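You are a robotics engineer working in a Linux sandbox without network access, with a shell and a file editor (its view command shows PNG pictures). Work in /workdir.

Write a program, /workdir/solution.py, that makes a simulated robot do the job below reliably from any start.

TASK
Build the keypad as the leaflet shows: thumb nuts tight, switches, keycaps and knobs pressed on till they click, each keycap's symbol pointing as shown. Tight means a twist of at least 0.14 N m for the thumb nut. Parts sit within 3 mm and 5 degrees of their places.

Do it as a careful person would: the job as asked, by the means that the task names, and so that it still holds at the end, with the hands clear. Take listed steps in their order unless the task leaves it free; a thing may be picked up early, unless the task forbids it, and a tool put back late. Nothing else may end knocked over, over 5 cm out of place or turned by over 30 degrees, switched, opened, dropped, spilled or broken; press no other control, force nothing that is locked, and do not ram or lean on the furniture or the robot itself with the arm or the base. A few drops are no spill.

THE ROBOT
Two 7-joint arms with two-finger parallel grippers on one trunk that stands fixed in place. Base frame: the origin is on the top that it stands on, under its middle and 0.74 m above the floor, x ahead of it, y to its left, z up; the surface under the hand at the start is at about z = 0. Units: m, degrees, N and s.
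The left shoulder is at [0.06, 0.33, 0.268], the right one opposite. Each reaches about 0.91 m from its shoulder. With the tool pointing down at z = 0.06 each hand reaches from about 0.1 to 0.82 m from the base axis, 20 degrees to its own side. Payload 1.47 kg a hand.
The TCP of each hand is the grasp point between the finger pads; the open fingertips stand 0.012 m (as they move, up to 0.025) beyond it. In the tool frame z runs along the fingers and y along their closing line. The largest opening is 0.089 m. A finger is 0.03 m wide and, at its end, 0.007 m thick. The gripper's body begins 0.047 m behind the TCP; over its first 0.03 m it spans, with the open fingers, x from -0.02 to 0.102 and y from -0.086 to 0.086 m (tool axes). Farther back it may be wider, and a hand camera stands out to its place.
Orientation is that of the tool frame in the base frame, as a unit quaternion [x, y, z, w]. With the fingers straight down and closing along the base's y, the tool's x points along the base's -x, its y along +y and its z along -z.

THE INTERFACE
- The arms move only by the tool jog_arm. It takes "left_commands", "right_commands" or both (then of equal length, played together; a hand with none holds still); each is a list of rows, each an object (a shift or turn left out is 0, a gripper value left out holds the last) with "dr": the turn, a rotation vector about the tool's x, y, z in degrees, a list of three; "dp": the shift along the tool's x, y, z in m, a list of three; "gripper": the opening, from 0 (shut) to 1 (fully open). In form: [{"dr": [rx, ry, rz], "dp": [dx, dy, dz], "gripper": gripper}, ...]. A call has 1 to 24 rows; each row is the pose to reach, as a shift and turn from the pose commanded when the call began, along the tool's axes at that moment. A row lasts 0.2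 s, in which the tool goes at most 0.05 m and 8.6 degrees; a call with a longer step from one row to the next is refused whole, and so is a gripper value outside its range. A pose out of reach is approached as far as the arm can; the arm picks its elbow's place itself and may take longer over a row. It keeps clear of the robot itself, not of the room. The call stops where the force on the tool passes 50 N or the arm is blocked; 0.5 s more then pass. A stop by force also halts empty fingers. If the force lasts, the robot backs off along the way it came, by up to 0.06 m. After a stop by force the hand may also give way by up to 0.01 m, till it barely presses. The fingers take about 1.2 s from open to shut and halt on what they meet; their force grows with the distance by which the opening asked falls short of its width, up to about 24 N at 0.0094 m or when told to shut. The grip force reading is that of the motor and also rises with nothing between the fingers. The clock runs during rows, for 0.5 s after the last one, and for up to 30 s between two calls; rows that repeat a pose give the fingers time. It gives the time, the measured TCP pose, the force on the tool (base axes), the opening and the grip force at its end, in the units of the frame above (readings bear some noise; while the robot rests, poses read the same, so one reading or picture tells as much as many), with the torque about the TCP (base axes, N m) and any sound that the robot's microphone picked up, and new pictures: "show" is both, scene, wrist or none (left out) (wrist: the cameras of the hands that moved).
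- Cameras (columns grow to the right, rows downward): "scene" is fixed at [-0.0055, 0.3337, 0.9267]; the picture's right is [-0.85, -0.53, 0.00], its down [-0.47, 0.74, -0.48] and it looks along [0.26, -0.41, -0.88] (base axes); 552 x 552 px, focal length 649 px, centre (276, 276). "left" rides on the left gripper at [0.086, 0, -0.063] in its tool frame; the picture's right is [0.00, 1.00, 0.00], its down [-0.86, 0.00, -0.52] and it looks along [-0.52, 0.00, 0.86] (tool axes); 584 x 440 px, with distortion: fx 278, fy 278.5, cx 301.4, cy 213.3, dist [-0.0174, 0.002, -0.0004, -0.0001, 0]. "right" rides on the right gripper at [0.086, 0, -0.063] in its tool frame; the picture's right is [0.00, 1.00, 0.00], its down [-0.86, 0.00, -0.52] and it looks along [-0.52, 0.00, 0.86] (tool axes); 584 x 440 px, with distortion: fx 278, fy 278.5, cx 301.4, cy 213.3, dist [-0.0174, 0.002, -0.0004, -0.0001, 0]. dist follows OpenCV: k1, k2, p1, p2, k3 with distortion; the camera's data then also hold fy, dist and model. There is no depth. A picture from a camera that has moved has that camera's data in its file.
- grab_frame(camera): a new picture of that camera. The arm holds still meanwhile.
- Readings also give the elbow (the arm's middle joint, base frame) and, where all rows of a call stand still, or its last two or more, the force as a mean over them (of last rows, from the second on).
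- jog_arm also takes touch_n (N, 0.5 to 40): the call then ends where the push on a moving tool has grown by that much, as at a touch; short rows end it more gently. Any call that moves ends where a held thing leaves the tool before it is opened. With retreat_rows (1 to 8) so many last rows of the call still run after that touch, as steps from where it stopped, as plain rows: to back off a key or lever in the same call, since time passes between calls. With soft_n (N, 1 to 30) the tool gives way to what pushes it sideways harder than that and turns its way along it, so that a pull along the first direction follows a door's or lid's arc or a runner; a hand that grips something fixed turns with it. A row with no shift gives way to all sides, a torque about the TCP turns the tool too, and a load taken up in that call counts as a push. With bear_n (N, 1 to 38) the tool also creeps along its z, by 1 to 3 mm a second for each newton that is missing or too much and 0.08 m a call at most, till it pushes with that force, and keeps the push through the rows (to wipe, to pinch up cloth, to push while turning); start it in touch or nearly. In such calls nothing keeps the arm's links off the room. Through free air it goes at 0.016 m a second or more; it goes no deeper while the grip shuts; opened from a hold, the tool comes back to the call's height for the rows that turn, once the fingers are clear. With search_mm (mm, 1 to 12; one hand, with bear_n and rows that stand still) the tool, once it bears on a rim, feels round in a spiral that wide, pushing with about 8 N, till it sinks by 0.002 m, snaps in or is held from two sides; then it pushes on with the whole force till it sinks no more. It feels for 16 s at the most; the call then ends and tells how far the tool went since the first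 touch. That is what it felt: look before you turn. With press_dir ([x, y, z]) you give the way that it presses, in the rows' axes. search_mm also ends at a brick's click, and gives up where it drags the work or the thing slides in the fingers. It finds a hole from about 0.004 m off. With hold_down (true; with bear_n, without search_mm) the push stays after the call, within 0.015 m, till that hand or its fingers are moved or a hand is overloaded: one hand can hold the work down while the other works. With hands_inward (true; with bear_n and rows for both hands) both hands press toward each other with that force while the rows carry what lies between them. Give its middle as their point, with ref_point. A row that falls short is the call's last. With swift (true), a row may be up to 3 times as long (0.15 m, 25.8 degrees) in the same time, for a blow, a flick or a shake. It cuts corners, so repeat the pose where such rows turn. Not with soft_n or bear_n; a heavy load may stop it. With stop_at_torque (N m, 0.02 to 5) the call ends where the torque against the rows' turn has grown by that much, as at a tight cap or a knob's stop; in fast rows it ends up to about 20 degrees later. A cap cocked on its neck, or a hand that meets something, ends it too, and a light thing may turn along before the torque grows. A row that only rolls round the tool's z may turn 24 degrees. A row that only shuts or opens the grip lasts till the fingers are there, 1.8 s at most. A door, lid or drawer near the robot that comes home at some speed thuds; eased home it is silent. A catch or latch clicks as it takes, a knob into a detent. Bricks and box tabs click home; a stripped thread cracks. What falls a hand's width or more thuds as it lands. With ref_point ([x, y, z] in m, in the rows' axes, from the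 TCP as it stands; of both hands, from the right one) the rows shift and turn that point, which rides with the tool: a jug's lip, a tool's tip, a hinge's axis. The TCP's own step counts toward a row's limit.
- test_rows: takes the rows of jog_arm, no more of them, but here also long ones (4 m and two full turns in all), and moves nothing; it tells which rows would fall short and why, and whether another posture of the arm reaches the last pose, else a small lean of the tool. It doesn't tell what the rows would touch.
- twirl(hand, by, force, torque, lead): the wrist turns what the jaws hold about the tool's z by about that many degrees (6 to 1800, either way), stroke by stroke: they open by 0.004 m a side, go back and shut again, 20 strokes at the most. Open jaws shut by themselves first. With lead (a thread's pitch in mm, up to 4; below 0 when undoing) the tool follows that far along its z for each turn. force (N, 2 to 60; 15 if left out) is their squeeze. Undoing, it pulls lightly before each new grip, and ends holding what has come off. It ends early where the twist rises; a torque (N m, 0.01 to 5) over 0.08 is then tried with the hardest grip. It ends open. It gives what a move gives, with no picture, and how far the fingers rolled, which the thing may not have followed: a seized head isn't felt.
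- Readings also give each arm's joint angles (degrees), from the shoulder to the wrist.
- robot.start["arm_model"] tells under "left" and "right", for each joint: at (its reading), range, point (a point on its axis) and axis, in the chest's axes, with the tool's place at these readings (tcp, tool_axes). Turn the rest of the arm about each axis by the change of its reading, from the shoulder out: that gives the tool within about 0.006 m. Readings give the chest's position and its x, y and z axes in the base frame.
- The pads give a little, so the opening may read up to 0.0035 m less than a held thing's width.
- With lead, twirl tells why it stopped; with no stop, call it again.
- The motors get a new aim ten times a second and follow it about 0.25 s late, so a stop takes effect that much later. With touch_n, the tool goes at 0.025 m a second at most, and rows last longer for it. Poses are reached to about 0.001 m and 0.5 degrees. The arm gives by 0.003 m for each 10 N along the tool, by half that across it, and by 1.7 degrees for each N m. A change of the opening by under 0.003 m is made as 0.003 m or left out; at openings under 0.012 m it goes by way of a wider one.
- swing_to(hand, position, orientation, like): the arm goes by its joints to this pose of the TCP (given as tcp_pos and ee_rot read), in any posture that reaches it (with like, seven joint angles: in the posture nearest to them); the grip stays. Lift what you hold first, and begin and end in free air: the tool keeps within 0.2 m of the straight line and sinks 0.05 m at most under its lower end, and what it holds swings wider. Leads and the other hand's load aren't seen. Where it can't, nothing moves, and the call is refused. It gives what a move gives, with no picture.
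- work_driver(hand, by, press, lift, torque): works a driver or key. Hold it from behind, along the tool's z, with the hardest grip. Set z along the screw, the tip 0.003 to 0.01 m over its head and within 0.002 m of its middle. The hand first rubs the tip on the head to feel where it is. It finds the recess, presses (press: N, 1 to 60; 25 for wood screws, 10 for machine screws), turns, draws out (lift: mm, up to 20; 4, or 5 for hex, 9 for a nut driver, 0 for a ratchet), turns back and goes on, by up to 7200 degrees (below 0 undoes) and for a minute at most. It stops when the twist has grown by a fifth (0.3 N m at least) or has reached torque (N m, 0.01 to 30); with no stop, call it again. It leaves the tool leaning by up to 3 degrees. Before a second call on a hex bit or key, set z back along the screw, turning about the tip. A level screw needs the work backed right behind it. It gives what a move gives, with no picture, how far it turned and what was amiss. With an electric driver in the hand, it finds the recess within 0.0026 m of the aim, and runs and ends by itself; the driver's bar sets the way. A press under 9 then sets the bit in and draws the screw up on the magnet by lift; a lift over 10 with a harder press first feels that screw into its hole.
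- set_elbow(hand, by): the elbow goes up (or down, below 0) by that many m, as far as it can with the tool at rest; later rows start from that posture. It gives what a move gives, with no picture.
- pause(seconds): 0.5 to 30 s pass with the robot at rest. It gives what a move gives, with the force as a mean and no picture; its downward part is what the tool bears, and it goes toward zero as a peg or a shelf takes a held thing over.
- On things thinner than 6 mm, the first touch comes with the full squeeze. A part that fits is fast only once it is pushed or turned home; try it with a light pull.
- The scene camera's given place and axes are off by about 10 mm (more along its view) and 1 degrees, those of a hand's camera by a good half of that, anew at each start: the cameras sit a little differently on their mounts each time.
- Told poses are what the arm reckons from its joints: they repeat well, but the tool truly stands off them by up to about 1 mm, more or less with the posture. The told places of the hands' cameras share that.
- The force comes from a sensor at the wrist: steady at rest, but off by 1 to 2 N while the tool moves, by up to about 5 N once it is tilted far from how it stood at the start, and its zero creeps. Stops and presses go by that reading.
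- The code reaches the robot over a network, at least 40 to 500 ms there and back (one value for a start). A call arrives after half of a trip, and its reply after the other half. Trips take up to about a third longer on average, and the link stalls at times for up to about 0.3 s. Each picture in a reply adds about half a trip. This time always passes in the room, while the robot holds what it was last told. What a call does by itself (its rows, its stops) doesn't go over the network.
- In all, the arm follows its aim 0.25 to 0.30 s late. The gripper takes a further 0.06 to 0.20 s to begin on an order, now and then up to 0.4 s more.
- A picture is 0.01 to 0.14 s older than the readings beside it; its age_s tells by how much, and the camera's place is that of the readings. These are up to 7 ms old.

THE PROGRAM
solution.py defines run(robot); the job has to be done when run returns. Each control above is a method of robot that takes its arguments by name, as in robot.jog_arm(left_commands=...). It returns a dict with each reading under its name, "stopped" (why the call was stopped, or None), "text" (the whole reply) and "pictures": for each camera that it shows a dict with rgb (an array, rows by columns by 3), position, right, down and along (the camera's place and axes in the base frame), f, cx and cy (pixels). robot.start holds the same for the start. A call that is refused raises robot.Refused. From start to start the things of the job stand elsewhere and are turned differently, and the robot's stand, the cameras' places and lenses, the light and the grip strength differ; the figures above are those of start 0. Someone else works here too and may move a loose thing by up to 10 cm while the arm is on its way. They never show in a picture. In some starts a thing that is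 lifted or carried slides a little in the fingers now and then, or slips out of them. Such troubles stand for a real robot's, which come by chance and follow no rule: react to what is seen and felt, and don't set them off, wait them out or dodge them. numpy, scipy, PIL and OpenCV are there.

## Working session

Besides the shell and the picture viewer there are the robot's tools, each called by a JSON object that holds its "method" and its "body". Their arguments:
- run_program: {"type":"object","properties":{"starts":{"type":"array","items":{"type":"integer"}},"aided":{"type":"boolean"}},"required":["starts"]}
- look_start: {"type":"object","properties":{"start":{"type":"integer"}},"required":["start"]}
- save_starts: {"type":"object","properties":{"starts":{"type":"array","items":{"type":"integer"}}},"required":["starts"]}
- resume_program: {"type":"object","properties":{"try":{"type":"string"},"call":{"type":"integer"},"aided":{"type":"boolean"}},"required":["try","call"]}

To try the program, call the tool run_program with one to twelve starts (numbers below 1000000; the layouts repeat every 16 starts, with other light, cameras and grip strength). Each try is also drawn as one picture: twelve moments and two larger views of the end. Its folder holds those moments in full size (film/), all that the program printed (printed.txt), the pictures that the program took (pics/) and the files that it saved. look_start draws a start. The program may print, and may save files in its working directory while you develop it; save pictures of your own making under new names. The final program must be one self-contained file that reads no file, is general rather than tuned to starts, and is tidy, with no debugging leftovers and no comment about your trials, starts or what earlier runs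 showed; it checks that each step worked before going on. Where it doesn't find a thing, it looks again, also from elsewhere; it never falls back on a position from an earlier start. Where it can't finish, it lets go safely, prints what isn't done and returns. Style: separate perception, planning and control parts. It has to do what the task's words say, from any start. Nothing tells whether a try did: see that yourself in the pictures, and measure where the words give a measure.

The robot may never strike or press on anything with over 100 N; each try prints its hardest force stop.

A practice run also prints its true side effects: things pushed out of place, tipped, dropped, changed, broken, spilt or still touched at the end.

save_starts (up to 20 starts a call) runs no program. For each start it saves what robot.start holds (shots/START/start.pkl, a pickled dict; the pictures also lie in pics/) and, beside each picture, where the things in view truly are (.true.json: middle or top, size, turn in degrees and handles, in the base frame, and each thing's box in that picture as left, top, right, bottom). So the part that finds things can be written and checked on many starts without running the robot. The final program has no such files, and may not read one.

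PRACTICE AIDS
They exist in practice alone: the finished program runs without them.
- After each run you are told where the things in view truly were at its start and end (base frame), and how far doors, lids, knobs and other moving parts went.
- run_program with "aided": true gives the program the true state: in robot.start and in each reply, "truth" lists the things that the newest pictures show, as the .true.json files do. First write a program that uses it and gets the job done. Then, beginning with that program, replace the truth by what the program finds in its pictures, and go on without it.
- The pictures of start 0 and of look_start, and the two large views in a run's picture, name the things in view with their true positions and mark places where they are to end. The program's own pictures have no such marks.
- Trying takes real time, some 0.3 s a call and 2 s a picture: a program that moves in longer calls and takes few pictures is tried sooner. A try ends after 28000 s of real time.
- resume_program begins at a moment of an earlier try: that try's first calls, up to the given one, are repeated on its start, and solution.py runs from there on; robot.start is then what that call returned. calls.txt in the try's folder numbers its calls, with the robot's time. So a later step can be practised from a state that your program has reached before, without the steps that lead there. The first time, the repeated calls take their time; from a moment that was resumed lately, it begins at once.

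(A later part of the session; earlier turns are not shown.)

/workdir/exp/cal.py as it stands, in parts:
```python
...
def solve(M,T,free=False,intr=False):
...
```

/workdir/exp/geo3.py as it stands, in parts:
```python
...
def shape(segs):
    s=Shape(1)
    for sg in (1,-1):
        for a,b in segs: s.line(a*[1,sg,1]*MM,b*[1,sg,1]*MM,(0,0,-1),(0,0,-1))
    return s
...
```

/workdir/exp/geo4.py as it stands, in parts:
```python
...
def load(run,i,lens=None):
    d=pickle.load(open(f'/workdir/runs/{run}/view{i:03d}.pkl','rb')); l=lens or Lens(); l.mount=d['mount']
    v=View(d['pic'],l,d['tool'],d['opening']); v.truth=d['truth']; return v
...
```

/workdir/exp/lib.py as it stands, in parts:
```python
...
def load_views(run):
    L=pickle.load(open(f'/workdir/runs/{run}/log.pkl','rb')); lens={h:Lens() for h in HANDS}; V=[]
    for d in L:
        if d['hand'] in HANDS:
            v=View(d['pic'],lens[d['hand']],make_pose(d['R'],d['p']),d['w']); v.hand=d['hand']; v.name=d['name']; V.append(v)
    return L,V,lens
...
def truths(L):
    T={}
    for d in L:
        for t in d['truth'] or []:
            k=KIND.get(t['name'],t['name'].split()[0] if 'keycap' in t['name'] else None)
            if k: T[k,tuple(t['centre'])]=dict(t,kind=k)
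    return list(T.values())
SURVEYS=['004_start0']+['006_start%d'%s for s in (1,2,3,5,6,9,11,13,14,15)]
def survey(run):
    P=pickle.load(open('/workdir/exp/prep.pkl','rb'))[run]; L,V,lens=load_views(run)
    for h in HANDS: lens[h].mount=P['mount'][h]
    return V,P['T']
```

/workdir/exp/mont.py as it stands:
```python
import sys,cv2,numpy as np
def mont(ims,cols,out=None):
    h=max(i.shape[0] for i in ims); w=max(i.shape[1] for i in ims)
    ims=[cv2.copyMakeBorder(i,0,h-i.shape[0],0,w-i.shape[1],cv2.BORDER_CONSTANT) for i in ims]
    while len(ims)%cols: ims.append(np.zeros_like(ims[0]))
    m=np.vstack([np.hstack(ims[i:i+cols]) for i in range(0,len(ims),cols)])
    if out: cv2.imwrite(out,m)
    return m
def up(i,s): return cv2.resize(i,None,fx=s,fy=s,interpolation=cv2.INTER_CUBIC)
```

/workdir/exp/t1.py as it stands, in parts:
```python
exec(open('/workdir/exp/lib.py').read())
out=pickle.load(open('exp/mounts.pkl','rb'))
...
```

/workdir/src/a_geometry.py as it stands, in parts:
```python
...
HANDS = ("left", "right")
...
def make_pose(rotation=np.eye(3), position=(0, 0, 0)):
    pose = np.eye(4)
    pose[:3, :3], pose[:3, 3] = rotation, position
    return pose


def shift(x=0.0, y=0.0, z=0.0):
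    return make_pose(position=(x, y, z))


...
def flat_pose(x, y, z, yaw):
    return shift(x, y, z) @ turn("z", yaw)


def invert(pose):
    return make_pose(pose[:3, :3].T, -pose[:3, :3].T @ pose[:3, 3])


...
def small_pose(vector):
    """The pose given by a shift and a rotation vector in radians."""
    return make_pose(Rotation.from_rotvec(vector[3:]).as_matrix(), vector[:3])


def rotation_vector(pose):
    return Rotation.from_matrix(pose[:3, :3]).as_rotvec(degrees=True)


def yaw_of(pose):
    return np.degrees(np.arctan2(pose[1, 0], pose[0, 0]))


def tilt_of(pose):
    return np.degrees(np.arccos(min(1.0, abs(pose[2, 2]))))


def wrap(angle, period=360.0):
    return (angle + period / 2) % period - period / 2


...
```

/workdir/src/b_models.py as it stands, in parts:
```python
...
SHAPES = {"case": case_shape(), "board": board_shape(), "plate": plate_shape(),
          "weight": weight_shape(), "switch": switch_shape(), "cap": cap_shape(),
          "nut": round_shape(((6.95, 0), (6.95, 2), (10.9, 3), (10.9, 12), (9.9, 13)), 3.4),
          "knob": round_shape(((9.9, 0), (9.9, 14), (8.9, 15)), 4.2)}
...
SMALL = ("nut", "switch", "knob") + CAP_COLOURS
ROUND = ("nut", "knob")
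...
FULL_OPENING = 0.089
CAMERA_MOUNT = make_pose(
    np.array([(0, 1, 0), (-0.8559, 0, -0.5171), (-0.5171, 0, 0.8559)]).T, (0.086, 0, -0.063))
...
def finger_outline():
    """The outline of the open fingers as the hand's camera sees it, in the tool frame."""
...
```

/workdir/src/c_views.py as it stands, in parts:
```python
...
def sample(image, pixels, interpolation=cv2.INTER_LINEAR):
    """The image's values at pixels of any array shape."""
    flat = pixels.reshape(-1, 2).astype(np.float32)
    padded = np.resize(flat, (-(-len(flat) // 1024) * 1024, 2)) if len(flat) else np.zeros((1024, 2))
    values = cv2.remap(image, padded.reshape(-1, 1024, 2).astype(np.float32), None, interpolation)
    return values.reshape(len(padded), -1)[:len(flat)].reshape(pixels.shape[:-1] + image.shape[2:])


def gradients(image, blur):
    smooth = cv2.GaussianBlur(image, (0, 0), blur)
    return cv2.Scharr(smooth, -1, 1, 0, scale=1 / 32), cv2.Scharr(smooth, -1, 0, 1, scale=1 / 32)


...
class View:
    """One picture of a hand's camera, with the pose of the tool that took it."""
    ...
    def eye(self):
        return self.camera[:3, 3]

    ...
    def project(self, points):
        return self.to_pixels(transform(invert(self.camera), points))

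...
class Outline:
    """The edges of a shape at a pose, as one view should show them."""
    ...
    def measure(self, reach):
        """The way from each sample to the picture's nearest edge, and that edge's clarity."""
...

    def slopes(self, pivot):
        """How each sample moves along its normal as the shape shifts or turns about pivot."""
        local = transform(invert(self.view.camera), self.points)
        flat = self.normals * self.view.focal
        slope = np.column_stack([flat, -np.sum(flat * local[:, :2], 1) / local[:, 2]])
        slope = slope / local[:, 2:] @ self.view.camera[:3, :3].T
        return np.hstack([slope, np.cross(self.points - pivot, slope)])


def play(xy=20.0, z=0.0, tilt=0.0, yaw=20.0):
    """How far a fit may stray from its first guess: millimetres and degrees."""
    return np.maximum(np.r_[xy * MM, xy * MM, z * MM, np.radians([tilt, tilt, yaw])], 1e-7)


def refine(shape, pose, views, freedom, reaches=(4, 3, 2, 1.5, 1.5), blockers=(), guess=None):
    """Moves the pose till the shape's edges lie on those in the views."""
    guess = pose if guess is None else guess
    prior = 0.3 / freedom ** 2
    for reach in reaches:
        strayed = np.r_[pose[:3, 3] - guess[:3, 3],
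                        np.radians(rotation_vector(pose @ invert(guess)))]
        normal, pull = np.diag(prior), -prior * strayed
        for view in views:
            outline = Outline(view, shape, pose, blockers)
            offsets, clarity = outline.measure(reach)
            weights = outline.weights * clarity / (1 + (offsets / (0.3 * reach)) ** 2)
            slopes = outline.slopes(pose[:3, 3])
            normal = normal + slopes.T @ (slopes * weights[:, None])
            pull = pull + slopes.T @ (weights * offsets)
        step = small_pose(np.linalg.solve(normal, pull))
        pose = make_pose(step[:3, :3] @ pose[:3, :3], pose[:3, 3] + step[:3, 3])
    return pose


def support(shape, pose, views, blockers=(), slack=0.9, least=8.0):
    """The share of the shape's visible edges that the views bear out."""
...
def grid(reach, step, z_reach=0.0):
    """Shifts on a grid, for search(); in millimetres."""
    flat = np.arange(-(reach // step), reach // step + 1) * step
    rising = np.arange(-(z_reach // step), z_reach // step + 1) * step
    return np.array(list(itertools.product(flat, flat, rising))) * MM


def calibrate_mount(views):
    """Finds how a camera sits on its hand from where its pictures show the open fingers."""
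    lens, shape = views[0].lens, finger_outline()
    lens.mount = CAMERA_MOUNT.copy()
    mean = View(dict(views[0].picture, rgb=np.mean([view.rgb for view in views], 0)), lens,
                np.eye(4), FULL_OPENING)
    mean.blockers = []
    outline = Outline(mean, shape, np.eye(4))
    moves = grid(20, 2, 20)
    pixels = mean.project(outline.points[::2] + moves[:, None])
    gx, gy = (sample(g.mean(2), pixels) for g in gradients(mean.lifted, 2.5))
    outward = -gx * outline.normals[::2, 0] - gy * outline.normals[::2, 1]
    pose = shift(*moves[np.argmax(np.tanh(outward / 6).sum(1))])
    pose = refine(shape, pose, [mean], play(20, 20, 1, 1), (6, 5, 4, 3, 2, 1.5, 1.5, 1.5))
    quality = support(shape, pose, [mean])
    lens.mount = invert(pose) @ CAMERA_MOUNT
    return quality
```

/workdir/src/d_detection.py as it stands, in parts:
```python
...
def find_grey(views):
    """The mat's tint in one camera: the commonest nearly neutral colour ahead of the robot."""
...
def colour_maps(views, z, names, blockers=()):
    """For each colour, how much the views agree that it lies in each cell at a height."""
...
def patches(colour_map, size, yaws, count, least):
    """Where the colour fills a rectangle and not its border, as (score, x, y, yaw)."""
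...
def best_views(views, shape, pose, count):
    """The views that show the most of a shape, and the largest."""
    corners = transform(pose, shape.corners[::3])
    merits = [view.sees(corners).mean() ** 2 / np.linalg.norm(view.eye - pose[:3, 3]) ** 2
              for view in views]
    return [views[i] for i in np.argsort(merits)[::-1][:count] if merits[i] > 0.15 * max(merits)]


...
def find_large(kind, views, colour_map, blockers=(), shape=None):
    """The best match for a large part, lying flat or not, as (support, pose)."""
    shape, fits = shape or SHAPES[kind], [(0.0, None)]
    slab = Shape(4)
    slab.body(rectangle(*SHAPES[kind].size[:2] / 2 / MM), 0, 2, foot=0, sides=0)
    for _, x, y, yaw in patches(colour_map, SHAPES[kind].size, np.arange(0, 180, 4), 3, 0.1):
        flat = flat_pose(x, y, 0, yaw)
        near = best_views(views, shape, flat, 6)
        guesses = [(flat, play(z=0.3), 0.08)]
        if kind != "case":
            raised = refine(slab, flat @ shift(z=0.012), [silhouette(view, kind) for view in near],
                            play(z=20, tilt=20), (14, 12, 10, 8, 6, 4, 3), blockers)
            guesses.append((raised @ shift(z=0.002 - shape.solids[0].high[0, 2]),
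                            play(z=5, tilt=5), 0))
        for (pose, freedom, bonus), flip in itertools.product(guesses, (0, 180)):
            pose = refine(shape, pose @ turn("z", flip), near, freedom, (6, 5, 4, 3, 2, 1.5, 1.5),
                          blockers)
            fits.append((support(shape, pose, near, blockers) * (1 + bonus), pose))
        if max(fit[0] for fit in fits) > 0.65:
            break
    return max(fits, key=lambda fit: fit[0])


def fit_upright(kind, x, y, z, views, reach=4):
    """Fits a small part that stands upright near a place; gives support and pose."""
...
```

View /workdir/v/a.png

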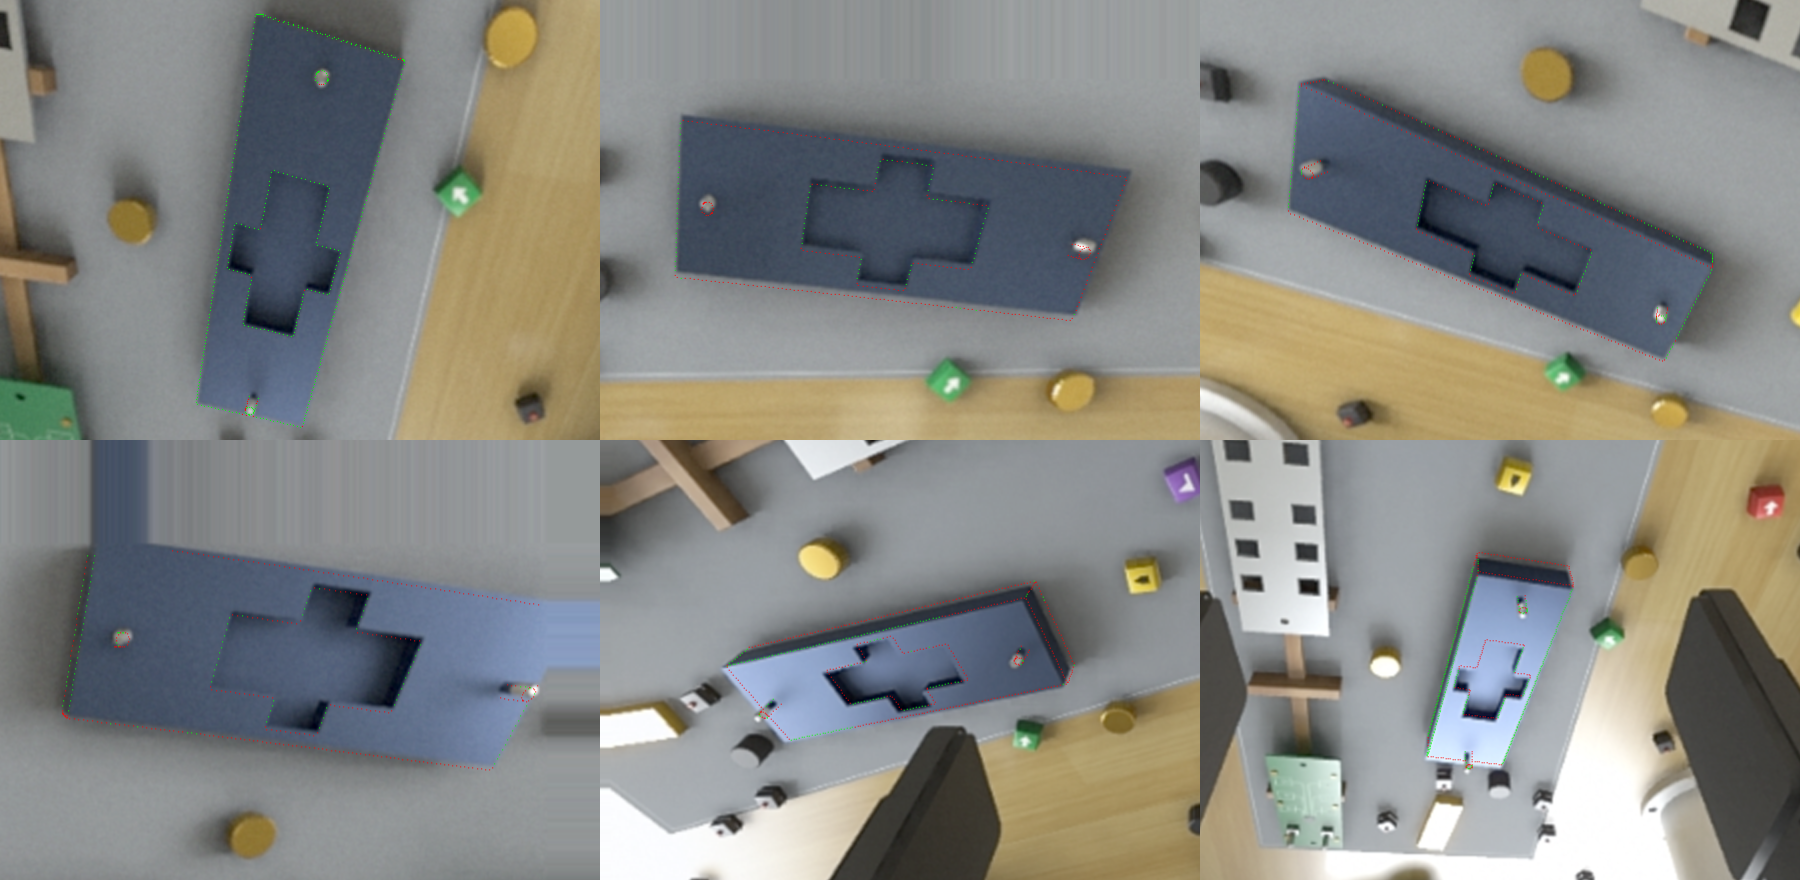

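```bash
cd /workdir && python3 - <<'EOF'
s=open('src/c_views.py').read()
s=s.replace('''    def slopes(self, pivot):''','''    def pull(self, reach):
        """Each sample's way to its edge, and its weight in a robust fit."""
        offsets, clarity = self.measure(reach)
        return offsets, self.weights * clarity / (1 + (offsets / (0.3 * reach)) ** 2)

    def slopes(self, pivot):''')
s=s.replace('''            offsets, clarity = outline.measure(reach)
            weights = outline.weights * clarity / (1 + (offsets / (0.3 * reach)) ** 2)
''','''            offsets, weights = outline.pull(reach)
''')
s=s.replace('''        step = small_pose(np.linalg.solve(normal, pull))
        pose = make_pose(step[:3, :3] @ pose[:3, :3], pose[:3, 3] + step[:3, 3])
    return pose
''','''        pose = nudge(pose, np.linalg.solve(normal, pull))
    return pose
''')
s=s.replace('''def refine(shape''','''def nudge(pose, vector):
    """A pose shifted, and turned about its own origin, along the axes of the room."""
    return make_pose(small_pose(vector)[:3, :3] @ pose[:3, :3], pose[:3, 3] + vector[:3])


def refine(shape''')
a=s.index('def calibrate_mount')
s=s[:a]+'''def finger_view(views):
    """The mean of one camera's pictures, in which only its open fingers stay sharp."""
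    picture = dict(views[0].picture, rgb=np.mean([view.rgb for view in views], 0))
    mean = View(picture, views[0].lens, np.eye(4), FULL_OPENING)
    mean.blockers = []
    return mean


def calibrate_on_fingers(fingers):
    """Finds how a camera sits on its hand from where it sees the open fingers."""
    fingers.lens.mount = CAMERA_MOUNT
    outline = Outline(fingers, FINGER_OUTLINE, np.eye(4))
    moves = grid(20, 2, 20)
    pixels = fingers.project(outline.points[::2] + moves[:, None])
    gx, gy = (sample(g.mean(2), pixels) for g in gradients(fingers.lifted, 2.5))
    outward = -gx * outline.normals[::2, 0] - gy * outline.normals[::2, 1]
    pose = shift(*moves[np.argmax(np.tanh(outward / 6).sum(1))])
    pose = refine(FINGER_OUTLINE, pose, [fingers], play(20, 20, 1, 1), (6, 5, 4, 3, 2, 1.5, 1.5))
    fingers.lens.mount = invert(pose) @ CAMERA_MOUNT


def calibrate_on_parts(fingers, views, fits):
    """Adjusts the cameras' mounts and the fits (shape, pose, freedom) till all views agree."""
    lenses = [view.lens for view in fingers]
    poses = [pose for _, pose, _ in fits]
    freedom = np.concatenate([play(5, 5, 1, 1)] * len(lenses) + [fit[2] for fit in fits])
    for reach in (6, 5, 4, 3, 2, 1.5, 1.5):
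        normal, pull = np.diag(0.3 / freedom ** 2), np.zeros(len(freedom))
        sights = [(Outline(view, FINGER_OUTLINE, np.eye(4)), None) for view in fingers]
        sights += [(Outline(view, fit[0], poses[i]), i)
                   for view in views for i, fit in enumerate(fits)]
        for outline, i in sights:
            offsets, weights = outline.pull(reach if i is not None else 2)
            tool, slopes = outline.view.tool, np.zeros((len(offsets), len(freedom) // 6, 6))
            slopes[:, lenses.index(outline.view.lens)] = (
                -outline.slopes(tool[:3, 3]) @ np.kron(np.eye(2), tool[:3, :3]))
            if i is not None:
                slopes[:, len(lenses) + i] = outline.slopes(poses[i][:3, 3])
            slopes = slopes.reshape(len(offsets), len(freedom))
            normal += slopes.T @ (slopes * weights[:, None])
            pull += slopes.T @ (weights * offsets)
        steps = np.linalg.solve(normal, pull).reshape(-1, 6)
        for lens, step in zip(lenses, steps):
            lens.mount = small_pose(step) @ lens.mount
        poses = [nudge(pose, step) for pose, step in zip(poses, steps[len(lenses):])]
    return poses
'''
open('src/c_views.py','w').write(s)
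s=open('src/b_models.py').read()
s+='''

FINGER_OUTLINE = finger_outline()
'''
open('src/b_models.py','w').write(s)
s=open('src/d_detection.py').read()
s=s.replace('''            guesses.append((raised @ shift(z=0.002 - shape.solids[0].high[0, 2]),
                            play(z=5, tilt=5), 0))
''','''            raised = raised @ shift(z=0.002 - shape.solids[0].high[0, 2])
            guesses += [(flat_pose(*raised[:3, 3], yaw_of(raised)), play(z=5), 0.05),
                        (raised, play(z=5, tilt=5), 0)]
''')
open('src/d_detection.py','w').write(s)
EOF
cat > exp/prep.py <<'EOF'
from lib import *
out={}
for run in SURVEYS:
    L,V,lens=load_views(run); T=truths(L); F=[]; t0=time.process_time()
    for h in HANDS:
        W=[v for v in V if v.hand==h]; F.append(finger_view(W)); calibrate_on_fingers(F[-1]); lens[h].grey=find_grey(W)
    m0={h:lens[h].mount for h in HANDS}; B=[]; fits=[]; K=[]
    for k,z in (('board',0.012),('plate',0.016),('case',0.02),('weight',0.008)):
        maps,_=colour_maps(V,z,[k],B); s,p=find_large(k,V,maps[k],B)
        if s>0.36: B+=[(so,p) for so in SHAPES[k].solids]; fits.append((SHAPES[k],p,play(5,5,0 if k=='case' else 2,2))); K.append((k,s))
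    P=calibrate_on_parts(F,V,fits); o=run
    for h,f in zip(HANDS,F):
        d=lens[h].mount@invert(m0[h]); o+=f' | {h} {np.round(d[:3,3]*1e3,2)} {np.round(rotation_vector(d),2)} {support(FINGER_OUTLINE,np.eye(4),[f]):.2f}'
    print(o,'%.0f'%(time.process_time()-t0)); o='     '
    for (k,s),p in zip(K,P):
        t=[t for t in T if t['kind']==k][0]; c=(p@SHAPES[k].middle)[:3,3]
        o+=f" | {k} {s:.2f}>{support(SHAPES[k],p,best_views(V,SHAPES[k],p,6)):.2f} {np.round((c-t['centre'])*1e3,1)} {tilt_of(p):.1f}/{t['tilt']}"
    print(o)
    out[run]=dict(mount={h:lens[h].mount for h in HANDS},grey={h:lens[h].grey for h in HANDS},T=T,large={k:p for (k,s),p in zip(K,P)})
pickle.dump(out,open('/workdir/exp/prep.pkl','wb'))
EOF
python3 - <<'EOF'
s=open('/workdir/exp/lib.py').read()
a=s.index('def survey(run)')
s=s[:a]+'''def survey(run):
    P=pickle.load(open('/workdir/exp/prep.pkl','rb'))[run]; L,V,lens=load_views(run)
    for h in HANDS: lens[h].mount=P['mount'][h]; lens[h].grey=P['grey'][h]
    return V,P['T'],P['large']
'''
open('/workdir/exp/lib.py','w').write(s)
EOF
cd exp && python3 prep.py
```

```text
004_start0 | left [-0.05  0.02  0.04] [ 0.16 -0.04  0.06] 0.94 | right [-0.05 -0.07  1.2 ] [-0.16 -0.09 -0.2 ] 0.68 11
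      | board 0.68>0.74 [ 0.5  0.6 -1.9] 0.3/0 | case 0.79>0.77 [ 0.5 -0.2 -1. ] 0.0/0 | weight 0.69>0.60 [-1.  -0.1 -2.4] 2.9/0
006_start1 | left [-0.01  0.07 -0.11] [ 0.16 -0.13  0.12] 0.94 | right [-0.07 -0.1   0.06] [-0.08 -0.06 -0.19] 0.94 9
      | board 0.73>0.76 [-0.1 -0.6 -1.3] 0.5/0 | plate 0.77>0.80 [-0.3 -0.4 -0.2] 0.9/0 | case 0.70>0.68 [-0.3 -0.2 -0.4] 0.0/0 | weight 0.74>0.79 [-0.2 -0.7 -0.8] 0.9/0
006_start2 | left [-0.04  0.03 -0.19] [ 0.08 -0.06  0.06] 0.95 | right [-0.03 -0.14  0.26] [-0.13  0.07 -0.3 ] 0.94 10
      | board 0.79>0.86 [ 0.7 -0.3 -0.1] 5.3/5 | plate 0.83>0.79 [ 0.3 -0.3 -0.3] 0.9/0 | case 0.90>0.85 [ 0.4  0.4 -0.1] 0.0/0 | weight 0.74>0.79 [-0.2  0.1 -1.2] 0.6/0
006_start3 | left [0.04 0.06 0.02] [0.15 0.12 0.14] 0.95 | right [ 0.01 -0.02 -0.03] [-0.13  0.07 -0.09] 0.95 12
      | board 0.76>0.86 [ 0.3  0.8 -0.5] 7.4/7 | plate 0.87>0.92 [ 0.1  0.5 -0.5] 0.6/0 | case 0.88>0.86 [-0.2  0.2 -0. ] 0.0/0 | weight 0.87>0.87 [-0.3  0.3 -0.3] 0.3/0
006_start5 | left [ 0.02  0.03 -0.06] [ 0.05 -0.    0.02] 0.95 | right [-0.09  0.01  0.07] [-0.07 -0.01 -0.02] 0.95 11
      | board 0.72>0.76 [-0.4  0.3 -0.8] 5.9/6 | plate 0.90>0.86 [ 0.5  0.7 -0.3] 0.6/0 | case 0.82>0.72 [ 0.9 -0.2  0.4] 0.0/0 | weight 0.73>0.77 [ 0.  -0.7  0.7] 3.4/0
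006_start6 | left [ 0.04  0.03 -0.  ] [ 0.14 -0.    0.07] 0.95 | right [-0.02 -0.08 -0.04] [-0.06 -0.07 -0.13] 0.94 12
      | board 0.59>0.64 [-0.5  0.5 -1.3] 18.9/20 | plate 0.81>0.70 [ 0.3  0.3 -0.7] 0.7/0 | case 0.84>0.78 [ 0.3  0.  -0.4] 0.0/0 | weight 0.81>0.75 [1.4 0.7 0.3] 1.3/0
006_start9 | left [-0.01  0.19 -0.08] [ 0.29 -0.31  0.56] 0.94 | right [0.07 0.1  0.09] [-0.08  0.21  0.21] 0.93 15
      | board 0.57>0.74 [ 1.3 -1.3 -1.4] 7.4/7 | plate 0.62>0.81 [ 0.6 -0.4  0.4] 0.4/0 | case 0.41>0.75 [ 0.8 -0.8 -0. ] 0.0/0 | weight 0.62>0.63 [ 0.1 -1.5 -0.5] 0.9/0
006_start11 | left [ 0.01  0.01 -0.25] [ 0.08  0.04 -0.04] 0.94 | right [ 0.07 -0.04  0.14] [-0.12 -0.02 -0.2 ] 0.94 10
      | board 0.79>0.83 [-1.1  0.5 -1.1] 0.5/0 | plate 0.89>0.92 [ 0.   0.5 -0.6] 0.6/0 | case 0.89>0.86 [-0.5 -0.  -0.6] 0.0/0 | weight 0.79>0.55 [-1.1  0.8 -1.7] 1.0/0
006_start13 | left [-0.01 -0.08 -1.01] [-0.02  0.07 -0.16] 0.70 | right [ 0.03 -0.04  0.11] [-0.13 -0.01 -0.13] 0.95 10
      | board 0.82>0.86 [ 1.  -0.2  0.6] 8.4/9 | plate 0.91>0.90 [0.4 0.3 0.5] 0.5/0 | case 0.85>0.84 [ 0.8 -0.1  0.5] 0.0/0 | weight 0.82>0.78 [ 0.4 -0.2 -0.1] 1.0/0
006_start14 | left [-0.02  0.11  0.13] [ 0.16 -0.04  0.31] 0.95 | right [-0.06  0.08 -0.19] [-0.05  0.03  0.11] 0.94 10
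      | board 0.76>0.86 [ 0.4  0.3 -1.5] 2.5/2 | plate 0.77>0.91 [-0.5  0.  -0.7] 0.5/0 | case 0.92>0.86 [-0.6  0.4 -0.9] 0.0/0 | weight 0.80>0.75 [ 0.3  1.4 -1. ] 0.3/0
006_start15 | left [ 0.12  0.08 -0.09] [0.04 0.09 0.13] 0.97 | right [-0.06  0.12  0.3 ] [-0.17 -0.05  0.14] 0.82 12
      | board 0.63>0.73 [-0.2  0.3 -0.2] 18.1/18 | plate 0.75>0.87 [-0.2 -0.5 -0.3] 0.4/0 | case 0.83>0.80 [-0.2 -0.1 -0.3] 0.0/0 | weight 0.74>0.77 [ 0.1  0.6 -1. ] 3.0/0
```

```bash
cd /workdir && python3 - <<'EOF'
s=open('src/c_views.py').read()
a=s.index('def finger_view')
s=s[:a]+'''def calibrate_on_fingers(views):
    """Finds how a camera sits on its hand from where its pictures show the open fingers."""
    lens = views[0].lens
    lens.mount = CAMERA_MOUNT
    picture = dict(views[0].picture, rgb=np.mean([view.rgb for view in views], 0))
    mean = View(picture, lens, np.eye(4), FULL_OPENING)
    mean.blockers = []
    shape, moves = finger_outline(), grid(20, 2, 20)
    outline = Outline(mean, shape, np.eye(4))
    pixels = mean.project(outline.points[::2] + moves[:, None])
    gx, gy = (sample(g.mean(2), pixels) for g in gradients(mean.lifted, 2.5))
    outward = -gx * outline.normals[::2, 0] - gy * outline.normals[::2, 1]
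    pose = shift(*moves[np.argmax(np.tanh(outward / 6).sum(1))])
    pose = refine(shape, pose, [mean], play(20, 20, 1, 1), (6, 5, 4, 3, 2, 1.5, 1.5, 1.5))
    quality = support(shape, pose, [mean])
    lens.mount = invert(pose) @ CAMERA_MOUNT
    return quality


def calibrate_on_parts(views, fits):
    """Turns a camera's mount about the TCP till its views agree on the fits (shape, pose)."""
    lens, poses = views[0].lens, [pose for _, pose in fits]
    freedom = np.concatenate([play(0, 0, 0.3, 0.3)] + [play(5, 5, 1, 2)] * len(fits))
    for reach in (6, 5, 4, 3, 2, 1.5, 1.5):
        normal, pull = np.diag(0.3 / freedom ** 2), np.zeros(len(freedom))
        for view, i in itertools.product(views, range(len(fits))):
            outline = Outline(view, fits[i][0], poses[i])
            offsets, weights = outline.pull(reach)
            slopes = np.zeros((len(offsets), len(freedom)))
            slopes[:, 3:6] = -outline.slopes(view.tool[:3, 3])[:, 3:] @ view.tool[:3, :3]
            slopes[:, 6 * i + 6:6 * i + 12] = outline.slopes(poses[i][:3, 3])
            normal += slopes.T @ (slopes * weights[:, None])
            pull += slopes.T @ (weights * offsets)
        steps = np.linalg.solve(normal, pull).reshape(-1, 6)
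        lens.mount = small_pose(steps[0]) @ lens.mount
        poses = [nudge(pose, step) for pose, step in zip(poses, steps[1:])]
'''
open('src/c_views.py','w').write(s)
s=open('src/b_models.py').read()
s=s.replace('''

FINGER_OUTLINE = finger_outline()
''','')
open('src/b_models.py','w').write(s)
s=open('exp/prep.py').read()
s=s.replace("F.append(finger_view(W)); calibrate_on_fingers(F[-1]);","F.append(calibrate_on_fingers(W));").replace(",play(5,5,0 if k=='case' else 2,2))","  )")
s=s.replace("P=calibrate_on_parts(F,V,fits); o=run","[calibrate_on_parts([v for v in V if v.hand==h],fits) for h in HANDS]; P=[refine(sh,p,best_views(V,sh,p,6),play(5,3,0 if sh is SHAPES['case'] else 1,2)) for sh,p in fits]; o=run").replace("{support(FINGER_OUTLINE,np.eye(4),[f]):.2f}","{f:.2f}")
open('exp/prep.py','w').write(s)
EOF
cat > exp/t4.py <<'EOF'
from lib import *
for run in [r for r in SURVEYS if r.split('start')[1] in sys.argv[1:]]:
    V,T,P=survey(run); t0=time.process_time()
    B=[(so,p) for k,p in P.items() for so in SHAPES[k].solids]
    maps,_=colour_maps(V,0.009,SMALL,B); print(run)
    for k in SMALL:
        o=''
        for sc,x,y,yaw in patches(maps[k],np.array([0.017,0.017]),[0,45],{'switch':12,'knob':12,'nut':6}.get(k,3),0.05):
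            N=best_views(V,SHAPES[k],flat_pose(x,y,0,0),4); s,p=fit_upright(k,x,y,0,N)
            t=min(T,key=lambda t:np.hypot(*(p[:2,3]-t['centre'][:2]))); d=np.hypot(*(p[:2,3]-t['centre'][:2]))
            tag=(('*' if t['kind']==k else t['kind'][:2])+f"{d*1e3:.1f}"+(f"/{wrap(yaw_of(p)-t['yaw'],90 if k=='switch' else 360):.0f}" if k not in ROUND and t['kind']==k else '')) if d<0.008 else f'({x*100:.0f},{y*100:.0f})'
            o+=f' {sc*100:.0f}:{s*100:.0f}{tag}'
        print('  ',k,o)
    print('%.1f'%(time.process_time()-t0))
EOF
cd exp && python3 prep.py | cut -c1-220 && (python3 t4.py 0 1 2  > /tmp/a.txt & python3 t4.py 9 13 15 > /tmp/b.txt; wait; cat /tmp/a.txt /tmp/b.txt)
```

```text
004_start0 | left [ 0. -0. -0.] [ 0.19 -0.09  0.11] 0.94 | right [ 0. -0. -0.] [-0.15 -0.1  -0.24] 0.95 11
      | board 0.68>0.73 [ 0.4  0.8 -1.3] 0.3/0 | case 0.79>0.79 [ 0.3 -0.3 -0.3] 0.0/0 | weight 0.69>0.60 [-0.9  0.3 -1.8] 1.8/0
006_start1 | left [ 0. -0. -0.] [ 0.18 -0.13  0.31] 0.94 | right [ 0. -0. -0.] [-0.07 -0.07 -0.21] 0.95 10
      | board 0.73>0.77 [-0.  -0.6 -1.5] 0.6/0 | plate 0.77>0.77 [-0.9 -0.5  0.2] 0.6/0 | case 0.70>0.65 [-0.6 -0.1 -0.3] 0.0/0 | weight 0.75>0.80 [-0.4 -0.2 -1.3] 0.9/0
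006_start2 | left [ 0.  0. -0.] [ 0.09 -0.06  0.08] 0.95 | right [ 0. -0. -0.] [-0.1   0.06 -0.25] 0.96 9
      | board 0.79>0.86 [ 0.7 -0.4 -0.3] 5.1/5 | plate 0.83>0.79 [ 0.4 -0.5 -0.3] 1.0/0 | case 0.90>0.85 [ 0.4  0.3 -0.1] 0.0/0 | weight 0.74>0.78 [-0.2 -0.1 -0.6] 0.3/0
006_start3 | left [ 0.  0. -0.] [0.16 0.1  0.14] 0.95 | right [ 0.  0. -0.] [-0.13  0.07 -0.12] 0.95 10
      | board 0.76>0.85 [ 0.3  0.7 -0.6] 7.4/7 | plate 0.87>0.92 [ 0.   0.7 -0.4] 0.6/0 | case 0.88>0.86 [-0.2  0.3  0.4] 0.0/0 | weight 0.87>0.86 [-0.5  0.4  0.3] 1.2/0
006_start5 | left [ 0.  0. -0.] [ 0.06 -0.03  0.1 ] 0.95 | right [ 0. -0. -0.] [-0.08 -0.06 -0.08] 0.96 10
      | board 0.73>0.78 [-0.5 -0.1 -0. ] 6.2/6 | plate 0.90>0.85 [0.1 0.9 0.4] 0.3/0 | case 0.82>0.81 [ 0.2 -0.2 -0.7] 0.0/0 | weight 0.73>0.83 [ 0.1 -0.6  0.8] 1.7/0
006_start6 | left [ 0. -0. -0.] [ 0.11 -0.   -0.05] 0.95 | right [ 0.  0. -0.] [-0.05 -0.1  -0.1 ] 0.94 12
      | board 0.59>0.62 [-0.2  0.7 -1.7] 18.7/20 | plate 0.81>0.66 [ 0.5  0.3 -0.8] 0.5/0 | case 0.84>0.79 [ 0.4 -0.1 -0.2] 0.0/0 | weight 0.81>0.77 [1.4 0.4 0.6] 0.7/0
006_start9 | left [ 0.  0. -0.] [ 0.21 -0.27  0.59] 0.95 | right [ 0. -0. -0.] [-0.15  0.2  -0.12] 0.95 17
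      | board 0.57>0.72 [ 0.9 -1.8 -0.7] 7.6/7 | plate 0.63>0.64 [-0.   0.2  0.5] 0.2/0 | case 0.41>0.73 [ 0.6 -1.4  0.6] 0.0/0 | weight 0.62>0.68 [-0.2 -2.2  0.2] 1.0/0
006_start11 | left [ 0.  0. -0.] [0.11 0.04 0.13] 0.95 | right [ 0. -0. -0.] [-0.1  -0.01 -0.1 ] 0.95 10
      | board 0.79>0.83 [-0.7  0.4 -1.2] 0.3/0 | plate 0.89>0.84 [-0.1  0.3 -0.4] 0.7/0 | case 0.89>0.84 [-0.5  0.  -0.5] 0.0/0 | weight 0.79>0.55 [-1.   0.7 -1.6] 0.9/0
006_start13 | left [ 0. -0. -0.] [ 0.01  0.08 -0.11] 0.95 | right [ 0.  0. -0.] [-0.12 -0.01 -0.11] 0.96 10
      | board 0.82>0.87 [ 1.  -0.2  0.2] 8.4/9 | plate 0.91>0.88 [0.3 0.4 0.1] 0.4/0 | case 0.85>0.84 [0.7 0.  0.1] 0.0/0 | weight 0.82>0.79 [ 0.5  0.1 -0.8] 0.4/0
006_start14 | left [ 0. -0. -0.] [ 0.12 -0.05  0.16] 0.95 | right [ 0.  0. -0.] [-0.08 -0.    0.06] 0.95 10
      | board 0.76>0.85 [ 0.5  0.4 -1.2] 2.5/2 | plate 0.77>0.89 [-0.4  0.2 -0.4] 0.4/0 | case 0.92>0.86 [-0.3  0.5 -0.5] 0.0/0 | weight 0.80>0.72 [ 0.3  0.7 -1.1] 0.3/0
006_start15 | left [ 0.  0. -0.] [0.07 0.11 0.24] 0.97 | right [ 0.  0. -0.] [-0.18 -0.06  0.27] 0.96 13
      | board 0.63>0.71 [-0.2  0.1 -0.1] 18.1/18 | plate 0.75>0.80 [-0.1 -0.7 -0.5] 0.6/0 | case 0.83>0.77 [-0.1  0.1 -0.2] 0.0/0 | weight 0.74>0.84 [ 0.2  0.6 -0.5] 1.4/0
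004_start0
   nut  81:69*0.6 70:65*1.5 39:34(58,-28) 39:25(60,3) 32:22ye1.6 28:17(62,-22)
   switch  74:20(28,-26) 66:27(26,21) 60:70*0.5/-1 58:24*3.1/21 54:31*2.1/-7 53:19(42,12) 52:17(31,-17) 49:20(45,12) 49:10(60,-23) 48:29(45,-2) 47:20(43,-48) 47:21(42,-2)
   knob  74:68(28,-26) 66:73(26,21) 60:40sw4.7 58:32sw3.1 54:19sw3.7 53:27(42,12) 52:14(31,-17) 49:22(45,12) 49:14(60,-23) 48:22(45,-2) 47:14(43,-48) 47:25(42,-2)
   red  48:67*0.3/1 25:17(62,-1) 23:25(62,-16)
   green  49:44*1.0/5 39:30(61,5) 28:21(32,32)
   yellow  70:66*0.3/2 47:14nu1.1 39:19nu2.5
   white  69:63*0.7/2 59:16(11,31) 53:24(10,30)
   blue  60:43*2.0/-3 14:27(54,-17) 11:54*0.7/-2
   purple  56:66(35,-16) 26:34(55,-20) 18:40(35,-17)
4.6
006_start1
   nut  78:62*0.3 72:57*1.2 32:38ye3.3 22:22(58,-18) 20:20(34,-59) 20:27(18,48)
   switch  69:24(25,-4) 56:21(31,-19) 51:54*0.8/0 48:47*1.2/1 41:14(47,-5) 38:21(56,-15) 38:16(44,-5) 36:16(42,-20) 30:18(42,-10) 29:14(39,-13) 29:15(39,0) 28:14(39,-5)
   knob  69:66(25,-4) 56:57(31,-19) 51:34sw3.1 48:34sw2.5 41:19(47,-5) 38:28(56,-15) 38:21(44,-5) 36:18(42,-20) 30:12(42,-10) 29:13(39,-13) 29:13(39,0) 28:15(39,-5)
   red  41:51*0.9/1 25:27(62,21) 16:22(60,-3)
   green  39:53*0.0/1 33:18(39,36) 32:22(31,35)
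   yellow  71:61*0.1/1 52:17nu1.6 49:19nu1.0
   white  72:64*0.2/1 57:30(11,-35) 57:25(11,31)
   blue  38:58(24,-23) 12:28(55,-8) 9:19(59,10)
   purple  47:65(25,-13) 19:32(55,-11) 11:24(58,8)
4.3
006_start2
   nut  86:69*0.6 63:64*0.7 34:32(58,-22) 29:26ye2.3 23:19(60,-20) 20:23(58,-4)
   switch  80:16(21,-8) 74:20(35,-17) 53:66*0.5/-0 53:28(51,-61) 52:16(42,9) 50:54*0.7/-4 47:15(27,-14) 47:22(47,-30) 47:23(46,9) 44:19(45,-30) 43:20(43,-48) 42:16(30,-14)
   knob  80:75(21,-8) 74:71(35,-17) 53:26sw1.6 53:26(51,-61) 52:19(42,9) 50:33sw0.9 47:16(27,-14) 47:24(47,-30) 47:26(46,9) 44:13(45,-30) 43:25(43,-48) 42:14(30,-14)
   red  44:67*0.7/1 19:26(61,-7) 15:16(64,17)
   green  57:61*0.8/1 32:14(34,34) 30:22(31,40)
   yellow  60:60*0.2/-2 46:19nu1.3 36:24nu1.4
   white  61:68*0.6/-0 55:21(11,30) 53:26(11,31)
   blue  39:54(20,14) 16:32(55,-11) 7:22(61,10)
   purple  60:66(31,-25) 27:36(55,-14) 13:26(59,4)
4.1
006_start9
   nut  76:62*0.4 66:56*1.4 49:46(63,26) 33:35(65,35) 33:27ye1.2 18:22(59,15)
   switch  67:23(8,4) 67:42*4.4/4 66:28*7.7/-15 65:19(26,31) 61:31(31,29) 59:21(44,17) 58:17(41,17) 56:37(61,23) 53:24(62,-51) 52:35*3.8/-10 51:17(30,33) 50:19(26,6)
   knob  67:67(8,4) 67:34sw5.9 66:47sw7.0 65:73(26,31) 61:28sw5.6 59:19(44,17) 58:25(41,17) 56:31(61,23) 53:37(62,-51) 52:44sw6.9 51:17(30,33) 50:16(26,6)
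   red  46:59*1.3/-0 39:15(65,31) 14:23(63,13)
   green  50:18(31,61) 43:52*0.3/-3 28:22(31,56)
   yellow  62:64*0.6/-2 47:19nu2.5 41:56(63,26)
   white  71:79*0.6/0 59:19(11,31) 56:13(11,30)
   blue  43:59(49,17) 12:34(61,30) 11:31(56,7)
   purple  55:58(33,-5) 21:28(60,27) 13:27(56,5)
5.7
006_start13
   nut  83:72*1.4 69:70*1.3 20:24(67,-0) 20:20(49,3) 19:26(53,21) 18:19(49,-14)
   switch  73:23(34,-26) 63:15(22,22) 61:55*0.8/2 58:36*2.7/6 53:19(23,-10) 51:22(40,18) 51:65*0.6/-1 48:19(37,4) 47:21(40,4) 46:15(29,0) 46:16(26,-10) 46:31(37,7)
   knob  73:70(34,-26) 63:78(22,22) 61:31sw3.6 58:38sw3.4 53:20(23,-10) 51:25(40,18) 51:40sw3.1 48:14(37,4) 47:22(40,4) 46:23(29,0) 46:13(26,-10) 46:26(37,7)
   red  44:71*0.3/1 19:23(54,22) 17:28(52,18)
   green  46:64*1.3/-0 35:26(26,45) 33:25(29,40)
   yellow  48:19nu1.2 37:21nu1.2 17:20(52,17)
   white  72:68*1.3/3 59:24(11,30) 54:20(11,31)
   blue  43:63*0.9/1 13:28(51,20) 12:27(49,17)
   purple  57:68*1.5/-1 14:30*6.2/-179 13:26(50,18)
4.1
006_start15
   nut  75:61*0.9 74:61*0.8 38:32ye1.3 34:35(65,22) 27:18(64,19) 26:28(58,-11)
   switch  80:17kn2.5 70:23kn3.3 60:19(30,17) 55:63*0.4/0 47:18(45,-14) 46:55*0.5/-3 44:26(41,-10) 44:69*0.6/0 40:21(44,11) 39:12(28,-4) 38:33(47,11) 37:12(31,-4)
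   knob  80:73*0.2 70:82*0.7 60:19(30,17) 55:28sw0.9 47:19(45,-14) 46:28sw1.1 44:19(41,-10) 44:36sw2.4 40:23(44,11) 39:13(28,-4) 38:22(47,11) 37:12(31,-4)
   red  49:68*0.7/0 11:25(61,1) 11:22(63,1)
   green  53:73*0.2/-0 36:22(31,45) 32:19(32,43)
   yellow  63:75*0.2/-1 55:14nu1.2 51:17nu1.5
   white  70:75*0.2/-2 59:17(11,31) 53:17(11,30)
   blue  55:68*1.0/1 10:21(61,17) 10:23*5.0/13
   purple  52:73*0.6/-0 15:33(55,-4) 15:31(60,15)
4.1
```

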